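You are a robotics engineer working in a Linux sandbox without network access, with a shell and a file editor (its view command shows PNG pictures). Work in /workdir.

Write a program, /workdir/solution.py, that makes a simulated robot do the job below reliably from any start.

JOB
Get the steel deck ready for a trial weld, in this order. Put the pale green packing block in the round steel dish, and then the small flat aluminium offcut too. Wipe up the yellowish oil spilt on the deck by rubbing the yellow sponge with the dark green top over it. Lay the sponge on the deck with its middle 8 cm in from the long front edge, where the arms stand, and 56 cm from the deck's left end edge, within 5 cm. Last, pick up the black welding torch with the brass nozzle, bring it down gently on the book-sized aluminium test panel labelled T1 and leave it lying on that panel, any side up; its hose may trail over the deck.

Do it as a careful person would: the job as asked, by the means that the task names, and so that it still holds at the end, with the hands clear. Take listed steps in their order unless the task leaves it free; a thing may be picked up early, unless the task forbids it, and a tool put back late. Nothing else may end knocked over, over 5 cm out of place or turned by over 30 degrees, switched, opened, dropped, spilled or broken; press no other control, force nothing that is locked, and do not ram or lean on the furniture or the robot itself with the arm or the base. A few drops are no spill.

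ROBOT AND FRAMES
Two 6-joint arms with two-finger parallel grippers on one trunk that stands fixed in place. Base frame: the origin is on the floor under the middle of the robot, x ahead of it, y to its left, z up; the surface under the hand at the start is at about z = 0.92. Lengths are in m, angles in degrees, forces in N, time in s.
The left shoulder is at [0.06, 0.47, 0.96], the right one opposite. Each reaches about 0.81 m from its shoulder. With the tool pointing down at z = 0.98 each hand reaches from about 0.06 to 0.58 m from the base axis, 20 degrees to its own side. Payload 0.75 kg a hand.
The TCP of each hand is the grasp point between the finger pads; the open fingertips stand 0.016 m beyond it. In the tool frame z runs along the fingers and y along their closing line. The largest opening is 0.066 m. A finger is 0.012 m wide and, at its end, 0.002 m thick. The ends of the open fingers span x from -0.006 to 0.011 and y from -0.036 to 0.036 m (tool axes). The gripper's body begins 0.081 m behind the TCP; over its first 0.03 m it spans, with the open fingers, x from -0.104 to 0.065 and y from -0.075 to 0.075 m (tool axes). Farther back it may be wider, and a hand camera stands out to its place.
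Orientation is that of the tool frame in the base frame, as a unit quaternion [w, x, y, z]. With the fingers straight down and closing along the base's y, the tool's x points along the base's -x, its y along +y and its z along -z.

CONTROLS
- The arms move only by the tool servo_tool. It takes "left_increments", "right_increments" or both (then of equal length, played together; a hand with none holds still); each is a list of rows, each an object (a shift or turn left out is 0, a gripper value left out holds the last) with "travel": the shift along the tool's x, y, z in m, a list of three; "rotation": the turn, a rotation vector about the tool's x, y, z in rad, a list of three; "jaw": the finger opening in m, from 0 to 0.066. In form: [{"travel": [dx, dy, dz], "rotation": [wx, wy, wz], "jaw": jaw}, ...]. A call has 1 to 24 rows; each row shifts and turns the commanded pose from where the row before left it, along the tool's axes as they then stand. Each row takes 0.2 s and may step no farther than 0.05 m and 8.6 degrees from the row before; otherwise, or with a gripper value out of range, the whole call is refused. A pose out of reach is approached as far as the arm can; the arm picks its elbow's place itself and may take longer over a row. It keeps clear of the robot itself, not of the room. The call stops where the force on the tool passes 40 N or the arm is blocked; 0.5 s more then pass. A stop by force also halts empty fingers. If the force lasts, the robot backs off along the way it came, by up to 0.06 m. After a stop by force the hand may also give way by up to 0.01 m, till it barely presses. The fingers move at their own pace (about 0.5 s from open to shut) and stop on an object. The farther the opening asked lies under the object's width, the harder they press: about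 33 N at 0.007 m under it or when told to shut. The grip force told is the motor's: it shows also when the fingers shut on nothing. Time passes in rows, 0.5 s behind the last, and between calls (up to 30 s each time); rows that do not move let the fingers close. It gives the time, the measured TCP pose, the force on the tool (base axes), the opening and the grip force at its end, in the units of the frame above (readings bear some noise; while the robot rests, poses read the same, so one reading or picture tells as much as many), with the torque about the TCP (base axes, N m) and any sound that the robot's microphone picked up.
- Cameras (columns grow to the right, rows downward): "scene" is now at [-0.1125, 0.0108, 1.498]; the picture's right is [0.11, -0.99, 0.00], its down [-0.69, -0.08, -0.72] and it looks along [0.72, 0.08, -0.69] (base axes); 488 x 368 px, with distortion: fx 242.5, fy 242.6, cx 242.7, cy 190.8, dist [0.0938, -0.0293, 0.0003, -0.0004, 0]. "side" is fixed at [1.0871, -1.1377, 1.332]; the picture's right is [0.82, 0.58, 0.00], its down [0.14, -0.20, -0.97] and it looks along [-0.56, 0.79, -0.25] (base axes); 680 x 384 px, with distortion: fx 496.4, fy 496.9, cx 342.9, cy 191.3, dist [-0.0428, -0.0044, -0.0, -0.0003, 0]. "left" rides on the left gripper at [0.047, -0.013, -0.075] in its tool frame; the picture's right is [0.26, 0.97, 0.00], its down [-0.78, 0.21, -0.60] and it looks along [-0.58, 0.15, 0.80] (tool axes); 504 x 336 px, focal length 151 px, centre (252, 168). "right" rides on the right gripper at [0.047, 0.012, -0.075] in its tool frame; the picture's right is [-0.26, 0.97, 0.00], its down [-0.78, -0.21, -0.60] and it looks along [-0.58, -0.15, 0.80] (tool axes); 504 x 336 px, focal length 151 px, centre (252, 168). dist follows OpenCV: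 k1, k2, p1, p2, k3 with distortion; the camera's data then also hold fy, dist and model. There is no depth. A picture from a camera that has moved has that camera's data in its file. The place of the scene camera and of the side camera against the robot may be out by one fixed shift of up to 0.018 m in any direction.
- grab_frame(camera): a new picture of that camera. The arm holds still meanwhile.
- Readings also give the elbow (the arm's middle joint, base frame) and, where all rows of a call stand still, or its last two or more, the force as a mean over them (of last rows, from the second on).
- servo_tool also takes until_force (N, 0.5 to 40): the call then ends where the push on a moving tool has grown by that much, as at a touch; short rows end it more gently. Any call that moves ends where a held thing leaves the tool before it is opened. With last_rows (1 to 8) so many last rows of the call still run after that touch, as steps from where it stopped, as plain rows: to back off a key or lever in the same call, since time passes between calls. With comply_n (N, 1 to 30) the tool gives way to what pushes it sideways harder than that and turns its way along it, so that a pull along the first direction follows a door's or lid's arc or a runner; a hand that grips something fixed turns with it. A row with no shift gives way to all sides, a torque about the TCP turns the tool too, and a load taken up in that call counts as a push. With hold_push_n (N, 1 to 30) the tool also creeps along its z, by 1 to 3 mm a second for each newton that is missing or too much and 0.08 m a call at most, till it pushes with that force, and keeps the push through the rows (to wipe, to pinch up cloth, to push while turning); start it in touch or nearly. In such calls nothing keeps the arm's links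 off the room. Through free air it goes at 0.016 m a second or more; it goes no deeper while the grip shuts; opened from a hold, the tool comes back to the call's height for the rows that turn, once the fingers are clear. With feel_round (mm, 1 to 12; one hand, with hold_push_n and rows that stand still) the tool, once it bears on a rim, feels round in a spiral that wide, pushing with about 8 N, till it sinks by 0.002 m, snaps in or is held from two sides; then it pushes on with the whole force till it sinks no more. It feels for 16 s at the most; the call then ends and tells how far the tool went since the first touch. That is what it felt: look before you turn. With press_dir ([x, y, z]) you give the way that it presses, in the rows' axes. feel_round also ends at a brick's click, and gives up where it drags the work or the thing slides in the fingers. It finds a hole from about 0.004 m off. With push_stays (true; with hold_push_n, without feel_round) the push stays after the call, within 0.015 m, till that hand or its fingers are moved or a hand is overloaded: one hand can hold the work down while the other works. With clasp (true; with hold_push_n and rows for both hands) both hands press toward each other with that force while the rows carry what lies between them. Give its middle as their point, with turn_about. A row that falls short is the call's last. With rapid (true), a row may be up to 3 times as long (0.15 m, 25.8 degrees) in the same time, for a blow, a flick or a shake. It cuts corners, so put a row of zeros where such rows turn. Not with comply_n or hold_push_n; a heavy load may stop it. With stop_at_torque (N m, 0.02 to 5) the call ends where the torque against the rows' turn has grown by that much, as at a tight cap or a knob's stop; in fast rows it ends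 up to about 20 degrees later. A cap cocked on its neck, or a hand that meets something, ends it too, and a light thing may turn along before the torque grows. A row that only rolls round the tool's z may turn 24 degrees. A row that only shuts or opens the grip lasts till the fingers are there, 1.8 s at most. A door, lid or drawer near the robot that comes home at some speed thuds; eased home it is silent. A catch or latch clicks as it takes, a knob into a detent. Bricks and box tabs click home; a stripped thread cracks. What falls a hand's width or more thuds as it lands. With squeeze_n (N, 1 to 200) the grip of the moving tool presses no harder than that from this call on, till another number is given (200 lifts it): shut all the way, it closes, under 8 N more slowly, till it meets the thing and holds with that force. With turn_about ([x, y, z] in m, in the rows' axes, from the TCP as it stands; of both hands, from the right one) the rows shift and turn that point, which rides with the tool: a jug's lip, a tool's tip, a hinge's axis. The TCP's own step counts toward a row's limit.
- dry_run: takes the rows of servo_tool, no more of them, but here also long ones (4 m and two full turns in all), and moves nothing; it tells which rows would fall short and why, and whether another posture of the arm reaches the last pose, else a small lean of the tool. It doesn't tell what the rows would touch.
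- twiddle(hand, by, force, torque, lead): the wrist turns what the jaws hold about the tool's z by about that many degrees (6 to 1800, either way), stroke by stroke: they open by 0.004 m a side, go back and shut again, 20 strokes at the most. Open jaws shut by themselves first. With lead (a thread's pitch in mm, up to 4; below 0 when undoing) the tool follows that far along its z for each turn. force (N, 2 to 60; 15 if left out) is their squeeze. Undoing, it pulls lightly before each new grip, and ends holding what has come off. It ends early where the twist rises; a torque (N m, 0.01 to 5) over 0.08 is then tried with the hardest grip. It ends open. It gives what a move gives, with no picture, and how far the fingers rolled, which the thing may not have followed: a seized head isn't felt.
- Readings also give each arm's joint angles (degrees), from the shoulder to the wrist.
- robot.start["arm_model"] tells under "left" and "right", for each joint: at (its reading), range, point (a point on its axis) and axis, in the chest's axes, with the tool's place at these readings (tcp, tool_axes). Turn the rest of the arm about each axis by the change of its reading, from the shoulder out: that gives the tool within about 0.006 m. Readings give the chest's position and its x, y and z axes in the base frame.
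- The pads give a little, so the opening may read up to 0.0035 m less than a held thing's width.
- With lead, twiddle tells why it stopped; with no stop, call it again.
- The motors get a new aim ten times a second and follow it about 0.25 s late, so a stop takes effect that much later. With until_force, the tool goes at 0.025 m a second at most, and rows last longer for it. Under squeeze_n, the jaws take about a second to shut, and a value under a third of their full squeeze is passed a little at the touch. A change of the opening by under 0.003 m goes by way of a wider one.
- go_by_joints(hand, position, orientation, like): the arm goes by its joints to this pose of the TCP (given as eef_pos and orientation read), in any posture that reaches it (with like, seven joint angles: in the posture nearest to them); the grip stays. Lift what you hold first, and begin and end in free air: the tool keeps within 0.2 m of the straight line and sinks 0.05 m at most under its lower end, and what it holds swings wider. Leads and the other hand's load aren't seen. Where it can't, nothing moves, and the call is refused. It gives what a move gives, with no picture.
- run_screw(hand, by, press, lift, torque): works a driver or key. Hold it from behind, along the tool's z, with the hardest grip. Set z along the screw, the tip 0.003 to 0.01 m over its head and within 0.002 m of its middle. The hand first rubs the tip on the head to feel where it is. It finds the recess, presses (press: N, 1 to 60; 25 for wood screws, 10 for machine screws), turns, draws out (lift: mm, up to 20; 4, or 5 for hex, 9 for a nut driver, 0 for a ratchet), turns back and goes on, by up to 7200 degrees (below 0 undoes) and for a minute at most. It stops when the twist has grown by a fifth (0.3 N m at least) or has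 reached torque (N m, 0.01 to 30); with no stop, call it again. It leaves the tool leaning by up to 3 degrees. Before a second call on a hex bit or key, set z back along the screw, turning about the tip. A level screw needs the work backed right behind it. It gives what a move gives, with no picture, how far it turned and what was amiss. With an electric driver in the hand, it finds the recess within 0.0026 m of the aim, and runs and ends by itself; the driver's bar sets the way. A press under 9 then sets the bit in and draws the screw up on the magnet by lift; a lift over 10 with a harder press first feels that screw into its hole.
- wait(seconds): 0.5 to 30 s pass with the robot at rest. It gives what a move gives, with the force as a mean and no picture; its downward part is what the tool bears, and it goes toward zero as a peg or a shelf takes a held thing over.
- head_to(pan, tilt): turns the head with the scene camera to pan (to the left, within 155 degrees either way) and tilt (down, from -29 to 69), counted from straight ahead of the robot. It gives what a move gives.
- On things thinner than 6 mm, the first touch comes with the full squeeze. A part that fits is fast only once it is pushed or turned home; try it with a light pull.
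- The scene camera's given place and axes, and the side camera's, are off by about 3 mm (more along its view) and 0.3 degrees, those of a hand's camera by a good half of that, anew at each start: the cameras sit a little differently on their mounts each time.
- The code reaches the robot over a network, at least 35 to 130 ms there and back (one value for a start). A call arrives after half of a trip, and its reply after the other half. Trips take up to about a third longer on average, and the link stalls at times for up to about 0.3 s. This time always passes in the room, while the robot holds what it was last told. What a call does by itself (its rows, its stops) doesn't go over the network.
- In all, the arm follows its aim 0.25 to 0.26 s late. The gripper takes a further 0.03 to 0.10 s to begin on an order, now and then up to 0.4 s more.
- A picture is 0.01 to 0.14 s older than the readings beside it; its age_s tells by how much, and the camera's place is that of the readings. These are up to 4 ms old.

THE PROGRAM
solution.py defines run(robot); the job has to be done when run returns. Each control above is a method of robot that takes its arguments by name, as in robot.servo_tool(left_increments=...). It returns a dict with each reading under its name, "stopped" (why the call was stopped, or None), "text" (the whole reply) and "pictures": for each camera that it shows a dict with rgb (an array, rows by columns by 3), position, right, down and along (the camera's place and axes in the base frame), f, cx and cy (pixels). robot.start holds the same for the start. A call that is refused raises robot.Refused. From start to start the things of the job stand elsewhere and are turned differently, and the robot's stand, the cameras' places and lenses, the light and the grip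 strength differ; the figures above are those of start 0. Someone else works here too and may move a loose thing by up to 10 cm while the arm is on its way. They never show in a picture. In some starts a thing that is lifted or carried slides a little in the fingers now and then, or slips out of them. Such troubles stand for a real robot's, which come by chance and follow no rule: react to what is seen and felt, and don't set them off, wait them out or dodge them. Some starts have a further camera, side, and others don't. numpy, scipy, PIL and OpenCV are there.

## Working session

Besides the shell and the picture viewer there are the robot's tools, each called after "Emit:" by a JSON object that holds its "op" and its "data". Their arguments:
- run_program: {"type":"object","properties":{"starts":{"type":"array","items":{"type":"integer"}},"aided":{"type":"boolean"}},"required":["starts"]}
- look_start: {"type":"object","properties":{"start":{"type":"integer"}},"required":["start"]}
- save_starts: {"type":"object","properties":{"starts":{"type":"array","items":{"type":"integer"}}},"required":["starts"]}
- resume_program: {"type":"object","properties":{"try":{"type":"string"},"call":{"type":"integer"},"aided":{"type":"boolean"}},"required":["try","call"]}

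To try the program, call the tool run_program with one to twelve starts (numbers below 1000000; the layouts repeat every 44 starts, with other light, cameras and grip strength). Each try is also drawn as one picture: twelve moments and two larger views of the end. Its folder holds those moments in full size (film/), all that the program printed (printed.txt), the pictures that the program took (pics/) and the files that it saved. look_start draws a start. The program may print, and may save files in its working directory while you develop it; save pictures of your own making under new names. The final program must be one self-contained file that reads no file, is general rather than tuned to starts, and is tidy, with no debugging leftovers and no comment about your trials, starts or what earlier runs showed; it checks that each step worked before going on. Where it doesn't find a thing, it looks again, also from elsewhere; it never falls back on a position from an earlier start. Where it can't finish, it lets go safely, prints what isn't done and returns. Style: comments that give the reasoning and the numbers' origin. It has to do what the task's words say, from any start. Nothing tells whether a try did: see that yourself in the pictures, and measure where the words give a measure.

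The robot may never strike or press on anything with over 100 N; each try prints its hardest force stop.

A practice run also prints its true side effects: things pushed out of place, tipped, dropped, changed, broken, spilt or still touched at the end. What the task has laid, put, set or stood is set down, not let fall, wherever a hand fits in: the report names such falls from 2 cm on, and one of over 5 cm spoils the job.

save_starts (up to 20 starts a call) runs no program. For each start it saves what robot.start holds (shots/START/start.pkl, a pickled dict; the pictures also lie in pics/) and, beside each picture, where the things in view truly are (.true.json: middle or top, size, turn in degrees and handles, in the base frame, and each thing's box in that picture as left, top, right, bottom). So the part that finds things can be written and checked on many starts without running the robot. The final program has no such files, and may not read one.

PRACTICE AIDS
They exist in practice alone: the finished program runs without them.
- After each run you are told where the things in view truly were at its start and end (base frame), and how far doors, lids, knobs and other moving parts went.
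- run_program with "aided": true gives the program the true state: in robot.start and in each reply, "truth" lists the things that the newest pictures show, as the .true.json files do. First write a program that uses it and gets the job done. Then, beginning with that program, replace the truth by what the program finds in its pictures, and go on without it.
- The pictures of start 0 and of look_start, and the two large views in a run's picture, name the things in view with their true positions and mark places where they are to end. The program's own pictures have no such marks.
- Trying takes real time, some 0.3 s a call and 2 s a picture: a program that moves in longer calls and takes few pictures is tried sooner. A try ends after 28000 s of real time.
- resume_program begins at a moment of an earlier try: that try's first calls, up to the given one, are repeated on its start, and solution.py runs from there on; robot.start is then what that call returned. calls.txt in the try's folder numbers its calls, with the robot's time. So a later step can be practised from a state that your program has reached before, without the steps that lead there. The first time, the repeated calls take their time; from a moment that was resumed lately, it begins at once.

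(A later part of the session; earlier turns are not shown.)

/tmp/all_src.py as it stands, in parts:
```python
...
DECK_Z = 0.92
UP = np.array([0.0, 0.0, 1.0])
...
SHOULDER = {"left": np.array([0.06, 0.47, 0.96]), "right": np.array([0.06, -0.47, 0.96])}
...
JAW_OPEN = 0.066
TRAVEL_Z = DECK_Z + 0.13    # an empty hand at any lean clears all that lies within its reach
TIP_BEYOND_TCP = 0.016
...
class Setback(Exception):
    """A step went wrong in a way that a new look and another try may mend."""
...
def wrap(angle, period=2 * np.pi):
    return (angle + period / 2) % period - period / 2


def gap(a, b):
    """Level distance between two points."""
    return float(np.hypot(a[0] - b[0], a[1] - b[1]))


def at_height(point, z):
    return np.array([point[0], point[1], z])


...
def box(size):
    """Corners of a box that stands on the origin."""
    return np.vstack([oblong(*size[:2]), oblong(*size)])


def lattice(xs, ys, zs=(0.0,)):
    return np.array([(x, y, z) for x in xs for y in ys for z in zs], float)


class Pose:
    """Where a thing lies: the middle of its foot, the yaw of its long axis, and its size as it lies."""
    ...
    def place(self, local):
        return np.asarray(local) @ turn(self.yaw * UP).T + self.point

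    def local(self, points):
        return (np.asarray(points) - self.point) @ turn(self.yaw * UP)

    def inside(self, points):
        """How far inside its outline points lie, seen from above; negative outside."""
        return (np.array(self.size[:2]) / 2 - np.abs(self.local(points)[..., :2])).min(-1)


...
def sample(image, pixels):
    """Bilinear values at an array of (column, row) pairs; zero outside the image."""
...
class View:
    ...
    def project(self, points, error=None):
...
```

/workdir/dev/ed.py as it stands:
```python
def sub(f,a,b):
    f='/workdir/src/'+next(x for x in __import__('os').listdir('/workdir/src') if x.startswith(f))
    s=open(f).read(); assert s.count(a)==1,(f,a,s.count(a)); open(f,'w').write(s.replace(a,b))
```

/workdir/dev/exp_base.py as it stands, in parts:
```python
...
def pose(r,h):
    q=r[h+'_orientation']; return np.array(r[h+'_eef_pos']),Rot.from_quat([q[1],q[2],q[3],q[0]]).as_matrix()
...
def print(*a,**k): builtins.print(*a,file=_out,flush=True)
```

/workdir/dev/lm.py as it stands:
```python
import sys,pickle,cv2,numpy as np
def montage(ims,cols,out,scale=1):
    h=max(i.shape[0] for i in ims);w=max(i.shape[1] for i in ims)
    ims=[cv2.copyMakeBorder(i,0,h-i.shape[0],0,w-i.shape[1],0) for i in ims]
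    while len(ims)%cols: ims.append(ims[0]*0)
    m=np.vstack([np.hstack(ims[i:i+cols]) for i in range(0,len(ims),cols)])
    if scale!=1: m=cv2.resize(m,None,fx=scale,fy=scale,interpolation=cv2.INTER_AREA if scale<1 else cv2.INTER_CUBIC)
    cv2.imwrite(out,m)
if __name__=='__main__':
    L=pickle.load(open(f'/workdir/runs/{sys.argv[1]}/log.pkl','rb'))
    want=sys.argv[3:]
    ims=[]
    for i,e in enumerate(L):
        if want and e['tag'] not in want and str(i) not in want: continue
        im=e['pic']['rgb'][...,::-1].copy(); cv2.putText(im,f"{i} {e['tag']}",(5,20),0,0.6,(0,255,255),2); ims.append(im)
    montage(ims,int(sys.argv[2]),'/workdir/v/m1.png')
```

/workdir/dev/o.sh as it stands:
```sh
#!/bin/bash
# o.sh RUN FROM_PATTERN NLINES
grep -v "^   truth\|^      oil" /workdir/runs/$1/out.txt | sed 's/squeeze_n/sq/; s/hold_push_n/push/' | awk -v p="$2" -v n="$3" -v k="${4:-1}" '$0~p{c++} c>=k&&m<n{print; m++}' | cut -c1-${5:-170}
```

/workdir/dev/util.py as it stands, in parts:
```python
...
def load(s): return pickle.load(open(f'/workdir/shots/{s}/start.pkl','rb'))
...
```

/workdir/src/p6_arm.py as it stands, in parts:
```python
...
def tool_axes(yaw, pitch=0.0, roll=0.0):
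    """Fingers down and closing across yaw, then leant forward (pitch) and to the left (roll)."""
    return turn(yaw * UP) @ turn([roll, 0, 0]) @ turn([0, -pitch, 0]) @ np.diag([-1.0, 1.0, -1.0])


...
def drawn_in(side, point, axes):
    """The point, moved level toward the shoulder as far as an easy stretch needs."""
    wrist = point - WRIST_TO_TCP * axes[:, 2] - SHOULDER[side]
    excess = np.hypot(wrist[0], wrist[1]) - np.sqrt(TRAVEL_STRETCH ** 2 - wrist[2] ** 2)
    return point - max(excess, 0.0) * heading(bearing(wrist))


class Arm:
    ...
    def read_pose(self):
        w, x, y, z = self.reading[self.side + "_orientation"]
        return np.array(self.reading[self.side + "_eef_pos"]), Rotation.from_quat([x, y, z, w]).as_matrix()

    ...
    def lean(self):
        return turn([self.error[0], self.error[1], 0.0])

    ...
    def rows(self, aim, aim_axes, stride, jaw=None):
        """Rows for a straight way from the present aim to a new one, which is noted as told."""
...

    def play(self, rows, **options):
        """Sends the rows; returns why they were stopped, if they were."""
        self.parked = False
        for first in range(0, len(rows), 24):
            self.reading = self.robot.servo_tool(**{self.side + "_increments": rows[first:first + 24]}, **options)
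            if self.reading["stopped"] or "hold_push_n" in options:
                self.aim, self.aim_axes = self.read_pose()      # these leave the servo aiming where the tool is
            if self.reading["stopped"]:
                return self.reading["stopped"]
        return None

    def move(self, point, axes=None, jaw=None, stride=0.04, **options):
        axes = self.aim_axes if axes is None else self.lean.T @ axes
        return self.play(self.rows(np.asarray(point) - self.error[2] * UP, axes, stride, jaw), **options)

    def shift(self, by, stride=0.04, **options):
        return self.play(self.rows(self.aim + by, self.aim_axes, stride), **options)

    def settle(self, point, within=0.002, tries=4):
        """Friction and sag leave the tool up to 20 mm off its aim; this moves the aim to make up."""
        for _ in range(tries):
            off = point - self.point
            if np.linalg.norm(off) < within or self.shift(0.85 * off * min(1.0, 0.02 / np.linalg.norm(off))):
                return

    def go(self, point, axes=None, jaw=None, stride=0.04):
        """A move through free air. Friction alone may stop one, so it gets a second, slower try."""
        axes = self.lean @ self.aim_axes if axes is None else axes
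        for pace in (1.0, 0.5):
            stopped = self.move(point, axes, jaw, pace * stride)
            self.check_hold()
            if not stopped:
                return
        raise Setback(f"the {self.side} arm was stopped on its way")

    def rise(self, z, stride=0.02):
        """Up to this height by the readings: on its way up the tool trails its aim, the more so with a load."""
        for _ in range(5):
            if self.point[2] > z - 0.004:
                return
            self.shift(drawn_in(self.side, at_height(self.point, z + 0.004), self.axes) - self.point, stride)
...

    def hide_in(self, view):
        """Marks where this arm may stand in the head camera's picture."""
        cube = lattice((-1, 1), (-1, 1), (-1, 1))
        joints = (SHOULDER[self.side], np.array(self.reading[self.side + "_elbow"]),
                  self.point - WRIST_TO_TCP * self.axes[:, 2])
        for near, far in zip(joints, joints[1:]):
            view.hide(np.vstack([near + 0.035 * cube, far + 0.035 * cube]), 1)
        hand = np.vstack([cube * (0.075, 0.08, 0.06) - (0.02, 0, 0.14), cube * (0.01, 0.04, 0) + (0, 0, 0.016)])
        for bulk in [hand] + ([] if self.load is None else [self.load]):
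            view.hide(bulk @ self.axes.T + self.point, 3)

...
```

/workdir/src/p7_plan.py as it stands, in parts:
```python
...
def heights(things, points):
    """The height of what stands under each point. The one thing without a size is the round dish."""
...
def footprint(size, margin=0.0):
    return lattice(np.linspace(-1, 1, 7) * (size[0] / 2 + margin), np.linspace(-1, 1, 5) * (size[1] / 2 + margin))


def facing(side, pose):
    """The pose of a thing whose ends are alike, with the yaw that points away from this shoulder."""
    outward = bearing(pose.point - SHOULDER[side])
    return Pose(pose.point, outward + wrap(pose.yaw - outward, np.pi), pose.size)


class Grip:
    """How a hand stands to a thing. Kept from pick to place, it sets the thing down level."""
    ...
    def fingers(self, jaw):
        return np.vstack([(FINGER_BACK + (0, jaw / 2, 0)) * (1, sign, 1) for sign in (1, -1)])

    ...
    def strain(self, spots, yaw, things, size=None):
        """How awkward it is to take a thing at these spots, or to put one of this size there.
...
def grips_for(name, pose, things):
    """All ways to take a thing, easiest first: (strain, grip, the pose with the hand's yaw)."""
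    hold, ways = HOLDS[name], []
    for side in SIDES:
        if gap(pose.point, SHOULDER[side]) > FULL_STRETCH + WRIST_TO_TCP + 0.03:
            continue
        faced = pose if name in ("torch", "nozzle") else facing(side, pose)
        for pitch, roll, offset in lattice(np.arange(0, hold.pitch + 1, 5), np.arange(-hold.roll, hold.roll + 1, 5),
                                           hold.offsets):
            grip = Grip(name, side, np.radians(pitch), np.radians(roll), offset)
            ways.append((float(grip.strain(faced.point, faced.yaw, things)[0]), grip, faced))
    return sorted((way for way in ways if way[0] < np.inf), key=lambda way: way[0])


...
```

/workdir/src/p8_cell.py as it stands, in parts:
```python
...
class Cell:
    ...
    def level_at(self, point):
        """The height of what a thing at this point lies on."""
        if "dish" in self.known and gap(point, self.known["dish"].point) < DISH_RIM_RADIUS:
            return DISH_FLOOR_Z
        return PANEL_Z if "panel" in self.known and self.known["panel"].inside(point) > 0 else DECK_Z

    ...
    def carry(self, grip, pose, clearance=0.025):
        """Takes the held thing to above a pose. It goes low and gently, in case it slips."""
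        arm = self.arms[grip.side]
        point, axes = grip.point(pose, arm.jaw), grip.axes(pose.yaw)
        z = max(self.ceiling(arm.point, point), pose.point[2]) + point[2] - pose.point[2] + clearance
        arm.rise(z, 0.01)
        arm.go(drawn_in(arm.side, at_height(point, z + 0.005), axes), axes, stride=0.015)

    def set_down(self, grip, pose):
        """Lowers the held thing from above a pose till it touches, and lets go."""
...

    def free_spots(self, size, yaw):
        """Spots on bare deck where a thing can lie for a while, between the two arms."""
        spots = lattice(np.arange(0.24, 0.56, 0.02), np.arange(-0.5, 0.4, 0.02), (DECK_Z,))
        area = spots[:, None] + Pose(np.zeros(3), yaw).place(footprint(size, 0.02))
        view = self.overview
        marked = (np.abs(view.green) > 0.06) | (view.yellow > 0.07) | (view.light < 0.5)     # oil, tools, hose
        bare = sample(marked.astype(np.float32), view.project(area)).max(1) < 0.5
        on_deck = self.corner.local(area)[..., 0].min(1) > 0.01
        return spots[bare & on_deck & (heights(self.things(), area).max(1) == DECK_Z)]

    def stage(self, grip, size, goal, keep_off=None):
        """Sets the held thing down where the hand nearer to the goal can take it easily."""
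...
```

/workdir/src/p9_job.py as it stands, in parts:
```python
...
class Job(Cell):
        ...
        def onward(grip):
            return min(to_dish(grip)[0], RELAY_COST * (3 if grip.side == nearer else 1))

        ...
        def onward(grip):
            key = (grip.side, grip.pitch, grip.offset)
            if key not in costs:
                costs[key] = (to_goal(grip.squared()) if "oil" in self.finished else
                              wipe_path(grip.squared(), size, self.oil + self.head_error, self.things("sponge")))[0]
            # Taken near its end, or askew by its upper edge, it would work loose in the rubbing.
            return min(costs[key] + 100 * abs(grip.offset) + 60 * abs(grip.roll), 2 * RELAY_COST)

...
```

```bash
cd /workdir && cat > dev/t27.py <<'E'
import re,glob,numpy as np,collections
for f in sorted(glob.glob('/workdir/runs/0[01]*/out.txt')):
    prev={};out=collections.defaultdict(list)
    for l in open(f):
        m=re.match(r'  #(\d+) ([\d.]+) ([lr])(\d+) (\{.*\})? ?\[([-\d., e]+)\] d\[([-\d, ]+)\] t\[.*?\] F\[([-\d, ]+)\] e(\d+) w=([\d.]+) g=([\d.]+)',l)
        if not m: continue
        h=m[3];p=np.array(eval(m[6]));d=np.array(eval(m[7]))/1e3;F=eval(m[8]);aim=p-d
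        if h in prev and m[4]=='1' and not m[5]:
            s=aim-prev[h][1]; mv=prev[h][0][2]-p[2]
            if s[2]<-.003 and np.hypot(*s[:2])<.0015 and mv>.75*-s[2]: out[h+('T' if float(m[11])>15 and float(m[10])>.03 else '')].append(F[2])
        prev[h]=(p,aim)
    if out: print(f.split('/')[-2],{k:sorted(collections.Counter(v).items()) for k,v in out.items()})
E
python3 dev/t27.py; dev/o.sh 013_start4 "<! stage" 22 2; dev/o.sh 013_start19 "> close_in right G.torch" 62
```

```text
009_start16 {'r': [(-1, 1), (0, 1), (6, 3), (7, 10), (8, 2), (9, 1), (11, 1)], 'l': [(5, 1), (6, 1), (7, 1)], 'rT': [(8, 1)]}
009_start3 {'r': [(5, 1), (6, 6), (7, 21), (8, 10), (9, 1)], 'rT': [(2, 4), (3, 3)]}
010_start4 {'r': [(5, 1), (6, 4), (7, 1)]}
010_start42 {'r': [(4, 1), (5, 7), (6, 36), (7, 14), (8, 1), (9, 1), (11, 1)], 'l': [(6, 1), (7, 3), (11, 1)]}
011_start19 {'r': [(5, 1), (6, 4), (7, 6), (8, 4), (9, 2)], 'l': [(6, 4), (7, 15), (8, 2), (9, 2), (10, 1)]}
011_start4 {'r': [(5, 2), (6, 4), (7, 2), (9, 1)]}
011_start42 {'r': [(5, 2), (6, 8), (7, 3), (8, 1), (11, 1)], 'l': [(5, 2), (6, 15), (7, 9), (8, 3), (9, 1), (10, 1)]}
013_start19 {'r': [(5, 3), (6, 12), (7, 13), (8, 1), (10, 1), (13, 2)], 'l': [(6, 5), (7, 8), (8, 4), (10, 1)], 'rT': [(4, 3), (5, 4)]}
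013_start4 {'r': [(5, 6), (6, 6), (7, 4)], 'l': [(5, 3)]}
<! stage no free place to set the sponge down
<! wipe_and_lay no free place to set the sponge down
> let_go
  #185 244.0 l1  [0.4441, 0.1237, 0.9477] d[0, 0, 3] t[-0.0, 0.1] F[-5, 7, 0] e68 w=0.0374 g=7.0 stopped in row 1 (left hand): the held thing left the tool; the commanded
  #186 245.3 l1  [0.4446, 0.1237, 0.9527] d[1, 0, 0] t[0.1, 0.1] F[4, -4, 1] e67 w=0.037 g=6.8 stopped in row 1 (left hand): the held thing left the tool; the commanded p
  #187 247.7 l3 {'sq': 200} [0.4445, 0.1238, 0.9525] d[0, 0, 0] t[0.0, 0.0] F[1, 0, 2] e67 w=0.0529 g=3.6 
  #188 248.6 l4  [0.4442, 0.1238, 0.9535] d[13, 7, -57] t[0.1, 0.0] F[5, -6, 3] e66 w=0.0559 g=2.9 stopped in row 1 (left hand): the held thing left the tool; the command
  #189 250.9 l5  [0.4315, 0.1381, 1.023] d[1, -1, -12] t[1.0, 0.7] F[4, -5, -5] e60 w=0.05 g=4.2 
  #190 252.1 l1  [0.4271, 0.1424, 1.0327] d[1, -1, -14] t[1.2, 1.1] F[1, 0, -7] e60 w=0.0496 g=3.9 
  #191 253.1 l1 {'sq': 200} [0.4271, 0.1424, 1.0339] d[1, -1, -13] t[1.1, 1.1] F[-1, 0, -8] e60 w=0.0659 g=0.1 
> wipe_and_lay
> survey corner oil sponge
  #192 255.7 l10  [0.2712, 0.4715, 1.1448] d[1, 2, -5] t[-0.9, -0.1] F[8, 0, 3] e98 w=0.0659 g=0.1 
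  #193 256.5 l0 {'position': [0.27, 0.47, 1.15]} [0.2692, 0.4705, 1.1467] d[-1, 1, -3] t[-0.1, 0.5] F[-8, 2, -11] e98 w=0.0659 g=0.1 
  #195 PIC 26 scene survey:corner
      find_block 0.13 P(0.943,0.143,0.920,81 w40)
      find_block 0.21 P(-0.032,-0.478,0.942,-101 w40)
      find_block 0.22 P(-0.030,-0.485,0.934,-101 w40)
      find_sponge 0.38 P(0.347,0.097,0.920,47 w60)
      find_sponge 0.40 P(0.326,0.093,0.942,46 w60)
  #197 PIC 27 scene survey:corner
      find_block 0.16 P(0.941,0.137,0.920,78 w40)
> close_in right G(torch right p15 r20 o21) 5.55
  #307 412.1 r2  [0.6128, -0.3717, 0.9879] d[-3, 0, -6] t[-0.2, 1.5] F[-11, -3, 1] e70 w=0.066 g=0.1 
  #308 412.9 r1  [0.6166, -0.371, 0.9906] d[-3, 1, -9] t[-0.1, 1.2] F[-21, -5, -6] e69 w=0.066 g=0.1 
  #309 413.7 r1  [0.6166, -0.3712, 0.9924] d[-2, 1, -10] t[-0.1, 1.3] F[-20, -4, -6] e69 w=0.066 g=0.0 
  #310 414.5 r1  [0.6162, -0.3712, 0.9926] d[-2, 1, -11] t[-0.2, 1.5] F[-18, -4, -6] e68 w=0.066 g=0.0 
  #311 415.3 r1  [0.6167, -0.3711, 0.9949] d[-2, 2, -10] t[-0.1, 1.3] F[-20, -4, -6] e68 w=0.066 g=0.1 
> sight right torch
  #312 PIC 31 right sight:torch
      find_torch 0.82 P(0.622,-0.355,0.920,-45 w36)
      find_torch 0.66 P(0.606,-0.348,0.942,-45 w36)
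< sight P(0.622,-0.355,0.920,-45 w36)
  #313 416.9 r4  [0.632, -0.3685, 0.9682] d[-5, 2, -8] t[-0.2, 1.7] F[-21, -3, -2] e66 w=0.066 g=0.1 
  #314 417.6 r1  [0.6383, -0.3704, 0.9756] d[-3, 1, -8] t[-0.2, 1.2] F[-23, -4, -5] e63 w=0.066 g=0.0 
  #315 418.4 r1  [0.6399, -0.3697, 0.9691] d[-1, 2, -3] t[-0.0, 0.9] F[3, 2, 6] e64 w=0.066 g=0.0 
  #316 419.2 r1  [0.6402, -0.3698, 0.961] d[-1, 2, -2] t[-0.1, 0.8] F[3, 1, 7] e65 w=0.066 g=0.1 
  #317 420.0 r1  [0.6408, -0.3698, 0.9569] d[0, 2, -3] t[-0.2, 0.8] F[3, 1, 7] e66 w=0.066 g=0.2 
  #318 420.8 r1  [0.6408, -0.3699, 0.9521] d[0, 1, -3] t[-0.1, 0.8] F[4, 0, 6] e66 w=0.066 g=0.0 
  #319 421.6 r1  [0.6401, -0.3699, 0.9488] d[-1, 1, -3] t[-0.2, 0.8] F[12, 4, 13] e67 w=0.066 g=0.0 
  #320 422.4 r1  [0.64, -0.37, 0.9489] d[-1, 1, 1] t[0.0, 0.5] F[12, 4, 15] e68 w=0.066 g=0.0 
  #321 423.1 r1  [0.6399, -0.37, 0.949] d[-1, 1, 6] t[0.0, 0.1] F[9, 2, 18] e68 w=0.066 g=0.1 
  #322 423.9 r1  [0.6398, -0.37, 0.949] d[-1, 1, 1] t[-0.1, 0.2] F[-4, 0, 10] e68 w=0.0658 g=0.0 
  #323 425.4 r1 {'sq': 200} [0.6402, -0.372, 0.9446] d[-1, -1, -4] t[-0.1, 0.3] F[9, 1, 10] e68 w=0.0358 g=33.1 
  #324 426.2 r1  [0.6402, -0.3721, 0.9446] d[-1, -1, -4] t[-0.1, 0.3] F[9, 2, 10] e68 w=0.0358 g=33.2 
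< take G(torch right p15 r20 o21)
> carry G(torch right p15 r5 o21) P(0.434,-0.535,0.942,-85 w36) 0.035
  #325 428.1 r6  [0.6353, -0.3734, 0.9744] d[-3, -2, -30] t[-0.7, 3.1] F[-15, -2, -13] e62 w=0.0358 g=33.2 
  #326 429.2 r3  [0.6299, -0.3744, 0.9816] d[0, -1, -49] t[-1.1, 4.8] F[2, 0, -16] e60 w=0.0358 g=33.2 
  #327 430.4 r3  [0.6225, -0.3758, 1.0036] d[2, -1, -46] t[-1.0, 4.6] F[10, 1, -12] e60 w=0.0358 g=32.9 
  #328 434.6 r18  [0.4401, -0.5524, 0.981] d[4, 4, -20] t[1.1, 2.5] F[19, 0, -6] e102 w=0.0358 g=32.7 
> carry G(torch right p15 r5 o21) P(0.421,-0.386,0.942,-85 w36) 0.035
  #329 435.7 r2  [0.4362, -0.5534, 0.9957] d[1, 3, -25] t[0.9, 3.4] F[4, 1, -17] e100 w=0.0358 g=32.9 
  #330 438.4 r11  [0.4204, -0.4084, 0.9926] d[-2, -1, -9] t[0.1, 1.4] F[-6, -3, -9] e102 w=0.0358 g=33.3 
> set_down G(torch right p15 r5 o21) P(0.421,-0.386,0.942,-85 w36)
  #331 439.6 r3  [0.4215, -0.4076, 0.9737] d[-1, -1, -3] t[0.2, 0.7] F[2, 0, 2] e105 w=0.0357 g=32.2 
  #332 440.4 r1  [0.4216, -0.4078, 0.973] d[-2, -1, -6] t[0.2, 0.7] F[-8, -4, -5] e105 w=0.0355 g=32.0 
  #333 441.2 r1  [0.421, -0.4074, 0.973] d[-4, -2, -9] t[-0.0, 1.2] F[-12, -6, -10] e104 w=0.0355 g=32.4 
  #334 442.0 r1  [0.4231, -0.407, 0.9765] d[-3, -2, -8] t[0.1, 1.2] F[-14, -5, -11] e104 w=0.0355 g=32.4 
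  #335 442.8 r1  [0.4239, -0.4065, 0.9756] d[-3, -1, -5] t[0.1, 1.2] F[-5, -2, -2] e103 w=0.0355 g=31.7 
  #336 443.6 r1  [0.4257, -0.4057, 0.9747] d[-1, -1, -2] t[0.2, 0.7] F[2, 0, 3] e104 w=0.0355 g=32.0 
  #337 444.4 r1  [0.4256, -0.406, 0.9708] d[-1, -1, -2] t[0.2, 0.6] F[3, 0, 5] e104 w=0.0355 g=32.3 
  #338 445.2 r1  [0.4259, -0.406, 0.9672] d[-1, -1, -1] t[0.1, 0.6] F[2, -1, 5] e105 w=0.0355 g=31.6 
  #339 446.0 r1  [0.426, -0.4064, 0.9648] d[0, -1, 0] t[-0.0, 0.3] F[3, 0, 5] e105 w=0.0354 g=32.0 
  #340 446.8 r1  [0.4261, -0.4069, 0.9624] d[0, -2, 2] t[0.0, 0.2] F[4, 1, 10] e105 w=0.0354 g=31.4 
  #341 447.6 r1  [0.4265, -0.4071, 0.9613] d[0, -2, 5] t[-0.2, -0.0] F[3, 1, 16] e106 w=0.0349 g=30.0 
  #342 448.3 r1  [0.4265, -0.4071, 0.9614] d[0, -2, 0] t[-0.1, -0.0] F[-5, -2, 3] e106 w=0.0349 g=29.6 
  #343 449.7 r2 {'sq': 200} [0.4256, -0.4059, 0.9608] d[-1, -1, -1] t[0.1, 0.3] F[-8, -3, 0] e106 w=0.0437 g=0.0 
  #344 451.1 r4  [0.42, -0.3922, 1.0026] d[0, -2, -17] t[-0.7, 2.3] F[1, -2, -9] e98 w=0.0437 g=0.0 
< lay_torch False
> lay_torch
> survey panel torch nozzle
  #345 452.1 r2  [0.4214, -0.3916, 1.0342] d[1, -1, -17] t[-0.7, 2.2] F[2, 0, -9] e93 w=0.0437 g=0.0 
  #346 455.1 r11  [0.2747, -0.4707, 1.1426] d[5, -1, -7] t[0.0, 1.8] F[2, 2, -9] e98 w=0.0657 g=0.1 
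  #347 455.9 r0 {'position': [0.27, -0.47, 1.15]} [0.274, -0.4707, 1.1437] d[4, -1, -6] t[0.1, 1.6] F[7, -2, 1] e98 w=0.0657 g=0.1 
  #349 PIC 32 scene survey:panel
   known panelP(0.381,-0.306,0.920,87 w150) dishP(0.289,0.142,0.920,0) blockP(0.268,0.127,0.934,121 w40) offcutP(0.304,0.148,0.934,-60 w24) spongeP(0.290,0.021,0.920,105 
> take torch .
  #350 461.4 r6  [0.4321, -0.398, 1.044] d[-4, 0, -6] t[-0.2, 1.0] F[-13, -3, -5] e88 w=0.0657 g=0.1 
  #351 462.1 r1  [0.4356, -0.3972, 1.0318] d[0, 1, -1] t[-0.1, 0.2] F[2, -1, 7] e90 w=0.0657 g=0.1 
> sight right torch
  #352 PIC 33 right sight:torch
      find_torch 0.80 P(0.422,-0.382,0.920,-51 w36)
      find_torch 0.81 P(0.420,-0.375,0.942,-54 w36)
```

```bash
cd /workdir && python3 - <<'E'
import pickle,cv2,sys
sys.path.insert(0,'dev')
from lm import montage
ims=[]
for run in ('011_start42','011_start19','013_start4','013_start19'):
    L=pickle.load(open(f'runs/{run}/log.pkl','rb'))
    i=max(k for k,e in enumerate(L) if e['tag']=='sight:offcut')
    im=L[i]['pic']['rgb'][...,::-1].copy(); cv2.putText(im,f"{run} {i} {L[i]['tag']}",(5,320),0,0.5,(0,255,255),2); ims.append(im)
    t=L[i]['truth']['aluminium offcut'];print(run,i,t['centre'],t['yaw'])
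for i in (32,38):
    ims.append(cv2.resize(L[i]['pic']['rgb'][60:230,233:488,::-1],None,fx=2,fy=2,interpolation=cv2.INTER_CUBIC))
for i in (26,29,32,35,38): print(i,[(k,L[i]['truth'][k]['centre'],L[i]['truth'][k].get('yaw'),L[i]['truth'][k].get('tilt'),L[i]['truth'][k].get('foot_top_z')) for k in('welding torch','gas nozzle')])
montage(ims,3,'v/m1.png')
E
for r in 011_start42 011_start19 013_start4 013_start19; do grep -A9 "  #.*sq.*200" runs/$r/out.txt | grep -A5 "sight .* offcut" | grep find_offcut | tail -3; done
```

```text
011_start42 16 [0.388, 0.284, 0.937] -48.0
011_start19 25 [0.329, 0.158, 0.937] 121.0
013_start4 13 [0.29, 0.108, 0.937] -117.0
013_start19 17 [0.308, 0.15, 0.937] 123.0
26 [('welding torch', [0.641, -0.342, 0.938], -90.0, 92, [0.909, 0.966]), ('gas nozzle', [0.54, -0.252, 0.93], -90.0, 92, [0.917, 0.942])]
29 [('welding torch', [0.558, -0.344, 0.952], -83.0, 74, [0.866, 1.037]), ('gas nozzle', [0.451, -0.26, 0.954], -86.0, 75, [0.933, 0.975])]
32 [('welding torch', [0.361, -0.36, 0.951], -91.0, 102, [0.888, 1.014]), ('gas nozzle', [0.264, -0.265, 0.944], -92.0, 101, [0.926, 0.962])]
35 [('welding torch', [0.348, -0.378, 0.951], -89.0, 102, [0.888, 1.014]), ('gas nozzle', [0.249, -0.285, 0.944], -91.0, 101, [0.926, 0.962])]
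38 [('welding torch', [0.364, -0.362, 0.952], -106.0, 100, [0.893, 1.012]), ('gas nozzle', [0.294, -0.246, 0.95], -107.0, 99, [0.933, 0.967])]
      find_offcut 0.59 P(0.373,0.289,0.920,51 w24)
      find_offcut 0.87 P(0.385,0.287,0.942,-42 w24)
      find_offcut 0.89 P(0.389,0.285,0.934,-42 w24)
      find_offcut 0.55 P(0.471,0.279,0.920,69 w24)
      find_offcut 0.96 P(0.324,0.161,0.942,-60 w24)
      find_offcut 0.79 P(0.327,0.158,0.934,-60 w24)
      find_offcut 0.59 P(0.343,0.143,0.920,60 w24)
      find_offcut 0.69 P(0.329,0.122,0.942,60 w24)
      find_offcut 0.86 P(0.331,0.132,0.934,60 w24)
      find_offcut 0.64 P(0.370,0.063,0.920,51 w24)
      find_offcut 0.75 P(0.301,0.152,0.942,-60 w24)
      find_offcut 0.75 P(0.304,0.148,0.934,-60 w24)
```

View /workdir/v/m1.png

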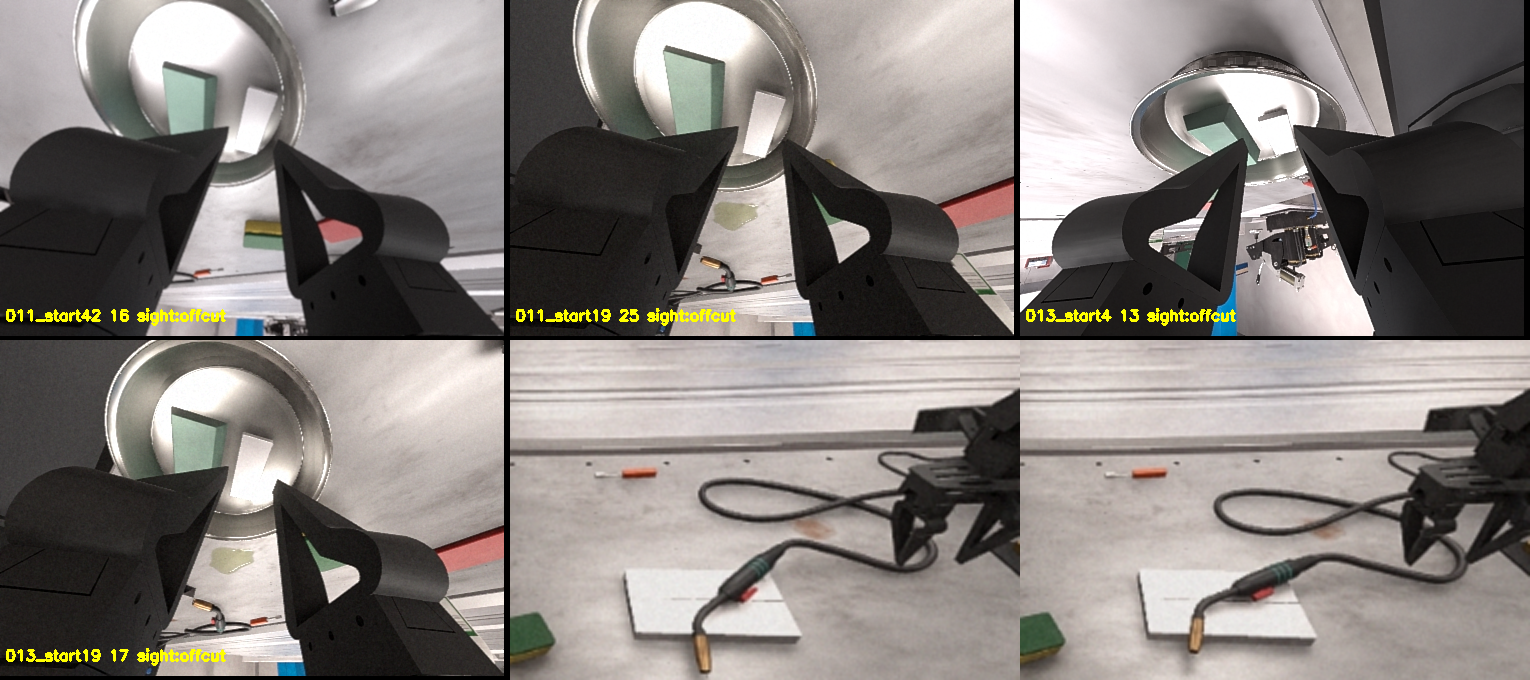

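```bash
cd /workdir/dev && python3 - <<'E'
from ed import sub
import re
s=open('/workdir/src/p6_arm.py').read()
a=s.index('    def play(self'); b=s.index('    def hide_in(self')
new='''    def play(self, rows, **options):
        """Sends the rows; returns why they were stopped, if they were."""
        self.parked = False
        for first in range(0, len(rows), 24):
            self.reading = self.robot.servo_tool(**{self.side + "_increments": rows[first:first + 24]}, **options)
            if self.reading["stopped"] or "hold_push_n" in options:
                self.aim, self.aim_axes = self.read_pose()      # these leave the servo aiming where the tool is
            self.check_hold()
            if self.reading["stopped"]:
                return self.reading["stopped"]
        return None

    def drive(self, aim, aim_axes, stride, jaw=None, **options):
        """Takes the aim straight to a new one; returns why the arm was stopped, if it was."""
        for _ in range(5):
            stopped = self.play(self.rows(aim, aim_axes, stride, jaw), **options)
            # Soft foam that only shifts in the fingers is also reported as gone. The grip says that it isn't.
            if "left the tool" not in (stopped or ""):
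                return stopped
        return None

    def move(self, point, axes=None, jaw=None, stride=0.04, **options):
        axes = self.aim_axes if axes is None else self.lean.T @ axes
        return self.drive(np.asarray(point) - self.error[2] * UP, axes, stride, jaw, **options)

    def shift(self, by, stride=0.04):
        return self.drive(self.aim + by, self.aim_axes, stride)

    def set_jaw(self, jaw, **options):
        return self.drive(self.aim, self.aim_axes, 1.0, jaw, **options)

    def settle(self, point, within=0.002, tries=3, slack=0.0):
        """Friction and sag leave the tool up to 20 mm off its aim; this moves the aim to make up.

        Up to slack, an error in height is left as it is.
        """
        for _ in range(tries):
            off = point - self.point
            off[2] -= np.clip(off[2], -slack, slack)
            if np.linalg.norm(off) < within or self.shift(0.85 * off * min(1.0, 0.02 / np.linalg.norm(off))):
                return

    def go(self, point, axes=None, jaw=None, stride=0.04):
        """A move through free air. Friction alone may stop one, so it gets a second, slower try."""
        axes = self.lean @ self.aim_axes if axes is None else axes
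        if self.move(point, axes, jaw, stride) and self.move(point, axes, jaw, stride / 2):
            raise Setback(f"the {self.side} arm was stopped on its way")

    def rise(self, z, stride=0.02):
        """Up to this height by the readings: on its way up the tool trails its aim, the more so with a load."""
        for _ in range(5):
            if self.point[2] > z - 0.004:
                return
            self.shift(drawn_in(self.side, at_height(self.point, z + 0.004), self.axes) - self.point, stride)

    def travel(self, point, axes, jaw):
        """Takes the empty hand up, across above everything, and down to this pose."""
        self.rise(TRAVEL_Z - 0.02)
        if gap(point, self.point) > 0.03 or np.trace(axes.T @ self.axes) < 2.9:
            self.go(drawn_in(self.side, at_height(point, max(point[2], TRAVEL_Z)), axes), axes, jaw)
        self.go(point, axes, jaw, 0.02)

    def park(self):
        """Out of the head camera's way and the other arm's."""
        if self.parked:
            return
        self.rise(TRAVEL_Z - 0.02)
        self.error = np.zeros(3)                # it goes with the posture
        point, axes = SHOULDER[self.side] + (0.21, 0.0, 0.19), tool_axes(0.0)
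        self.go(point, axes, JAW_OPEN)
        # After a stop, the aim is known only to a degree or so. A move by joints sets it exactly.
        x, y, z, w = Rotation.from_matrix(axes).as_quat()
        self.reading = self.robot.go_by_joints(hand=self.side, position=point.tolist(), orientation=[w, x, y, z],
                                               like=self.reading[self.side + "_joint angles"])
        self.parked = True

    def lower(self, z):
        """Comes straight down, in short steps, on what should stop the TCP at about height z.

        On the way down, friction alone reads as 5 to 9 N upward. A touch is 4.5 N
        beyond what the last free steps read; a 4 mm step adds about as much again.
        """
        free = 11.0
        while self.point[2] > z - 0.02:
            before = self.point[2]
            step = np.clip(before - (z + 0.01), 0.004, 0.012)
            stopped = self.shift(-step * UP)
            push = self.reading[self.side + "_contact_force"][2]
            if stopped or push > free + 4.5:
                self.shift(0.005 * UP)          # friction keeps it there, but now barely pressing
                return
            if before - self.point[2] > 0.75 * step:
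                free = np.clip(push, 6.0, free)

    def shut(self, jaw, squeeze, thing):
        """Closes on a thing, and from now on watches that it stays."""
        self.set_jaw(jaw, squeeze_n=squeeze)
        self.set_jaw(jaw)                       # lets a soft grip finish closing
        self.load = (thing.place(box(thing.size)) - self.point) @ self.axes
        self.held_width = self.jaw
        self.check_hold()

    def check_hold(self):
        if self.load is None:
            return
        # Fingers that were told to stop at a width show a loss by their force alone.
        if self.jaw < 0.5 * self.held_width or self.reading[self.side + "_grasp_force"] < 1.5:
            self.load = None
            raise Setback(f"the {self.side} hand lost its grip")

    def release(self, jaw):
        """Opens to this width, makes sure of it, and draws back along the fingers."""
        self.load, jaw = None, min(jaw, JAW_OPEN)
        if jaw < JAW_OPEN:
            self.set_jaw(jaw - 0.005, squeeze_n=200)        # a first little way lets a hard thing settle
        for _ in range(3):
            self.set_jaw(jaw, squeeze_n=200)
            if self.jaw > jaw - 0.001:
                break
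            # The tips are dragging. A change of under 3 mm would not be made, hence the step back.
            self.drive(self.aim + 0.003 * UP, self.aim_axes, 1.0, min(self.jaw, jaw - 0.005))
        self.shift(-0.06 * self.axes[:, 2], 0.015)

'''
open('/workdir/src/p6_arm.py','w').write(s[:a]+new+s[b:])

sub('p7','''        faced = pose if name in ("torch", "nozzle") else facing(side, pose)
        for pitch, roll, offset in lattice(np.arange(0, hold.pitch + 1, 5), np.arange(-hold.roll, hold.roll + 1, 5),
                                           hold.offsets):
''','''        faced = pose if name in ("torch", "nozzle") else facing(side, pose)
        for pitch, roll, offset in lattice(np.arange(0, hold.pitch + 1, 5), np.arange(-hold.roll, hold.roll + 1, 5),
                                           hold.offsets):
''')
s=open('/workdir/src/p8_cell.py').read()
a=s.index('    def free_spots(self')
new='''    def stage(self, grip, size, onward, drawback=None):
        """Sets the held thing down on bare deck, where a hand can take it easily for what is next.

        onward(grip) is what that would cost, and drawback(spots) counts against some places.
        """
        things, view = self.things(), self.overview
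        options = [Grip(grip.name, side, np.radians(pitch))
                   for side in SIDES for pitch in np.arange(0, grip.hold.pitch + 1, 10)]
        options = [(onward(option), option) for option in options]
        cluttered = ((np.abs(view.green) > 0.06) | (view.light < 0.5)).astype(np.float32)      # tools and hose
        oil = np.zeros((0, 3)) if self.oil is None or "oil" in self.finished else self.oil[::5] + self.head_error
        best = (np.inf, None)
        for yaw in np.radians(np.arange(0, 360, 15)):
            spots = lattice(np.arange(0.24, 0.56, 0.015), np.arange(-0.5, 0.4, 0.015), (DECK_Z,))
            frame = Pose(np.zeros(3), yaw, size)
            area = spots[:, None] + frame.place(footprint(size, 0.015))
            spots = spots[(sample(cluttered, view.project(area)).max(1) < 0.5) & (heights(things, area).max(1) == DECK_Z)
                          & (self.corner.local(area)[..., 0].min(1) > 0.01)]
            cost = grip.strain(spots, yaw, things, size) + (drawback(spots) if drawback else 0.0)
            spots, cost = spots[cost < np.inf], cost[cost < np.inf]
            if len(spots) == 0:
                continue
            cost += 3 * np.linalg.norm(spots - self.arms[grip.side].point, axis=1)
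            cost += 4 * (frame.inside(oil - spots[:, None]) > -0.012).any(1)
            outward = {side: np.arctan2(*(spots - SHOULDER[side])[:, 1::-1].T) for side in SIDES}
            cost += np.min([np.where(np.abs(wrap(yaw + flip - outward[option.side])) < 1.45,
                                     next_cost + option.strain(spots, yaw + flip, things), np.inf)
                            for next_cost, option in options if next_cost < np.inf for flip in (0.0, np.pi)], axis=0)
            if cost.min() < best[0]:
                best = (cost.min(), Pose(spots[cost.argmin()], yaw, size))
        if best[1] is None:
            raise Setback(f"no free place to set the {grip.name} down")
        self.carry(grip, best[1])
        self.set_down(grip, best[1])

    def let_go(self):
        """Whatever a hand still holds is brought down till it rests; then the hands open and rise."""
        for arm in self.arms.values():
            if arm.load is not None:
                arm.load = None
                arm.lower(self.level_at(arm.point) + TIP_BEYOND_TCP + 0.01)
            if not arm.parked:
                arm.release(JAW_OPEN)
'''
open('/workdir/src/p8_cell.py','w').write(s[:a]+new)
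E
cat t20.py | head -40
```

```text
from core import *
import time
R=np.radians
def world(s):
    T=truth(s);D=np.array(T['steel deck']['top']);k={}
    f=lambda n,size,z:Pose(at_height(T[n]['centre'],z),R(T[n]['yaw']),size)
    k['panel']=f('aluminium test panel',PANEL_SIZE,DECK_Z);k['block']=f('packing block',BLOCK_SIZE,PANEL_Z);k['offcut']=f('aluminium offcut',OFFCUT_SIZE,PANEL_Z)
    k['dish']=Pose(at_height(T['steel parts dish']['centre'],DECK_Z))
    c=np.array(T['sponge']['corners']);d=c[1]-c[0];e=c[2]-c[1]
    if np.linalg.norm(d[:2])<np.linalg.norm(e[:2]): d=e
    k['sponge']=Pose(at_height(T['sponge']['centre'],DECK_Z),bearing(d),SPONGE_SIZE)
    k['torch']=Pose(D+(.142,-.171,0),R(-44),HANDLE_SIZE);k['nozzle']=Pose(D+(-.03,-.052,0),0,NOZZLE_SIZE)
    oil=np.array([D+(-.135,.18,0)+heading(a)*(.038,.047,0) for a in np.arange(12)*np.pi/6])
    return D,k,oil
def g(w): return 'NONE' if not w else f"{w[0][1].side[0]} p{np.degrees(w[0][1].pitch):.0f} r{np.degrees(w[0][1].roll):.0f} o{w[0][1].offset*1000:.0f} c{w[0][0]:.1f}"
if __name__=='__main__':
  for s in range(44):
    D,k,oil=world(s);o=[]
    for n in('block','offcut','sponge','nozzle'):
        t=time.time();w=grips_for(n,k[n],[p for m,p in k.items() if m!=n]);o.append(g(w))
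    th=[k['dish'],k['panel']]
    wp=[(round(wipe_path(Grip('sponge',h,R(p)),SPONGE_SIZE,oil,th)[0],1),h[0],p) for h in SIDES for p in(15,25,35)]
    print(s,D[:2],'|'.join(o),'wipe',min(wp),'gap %.0f %.0f'%(-1000*k['panel'].inside(oil).max(),1000*(min(gap(p,k['dish'].point) for p in oil)-.075)),'pan',round(np.degrees(wrap(k['panel'].yaw-R(-34),np.pi))),k['panel'].point[:2])
```

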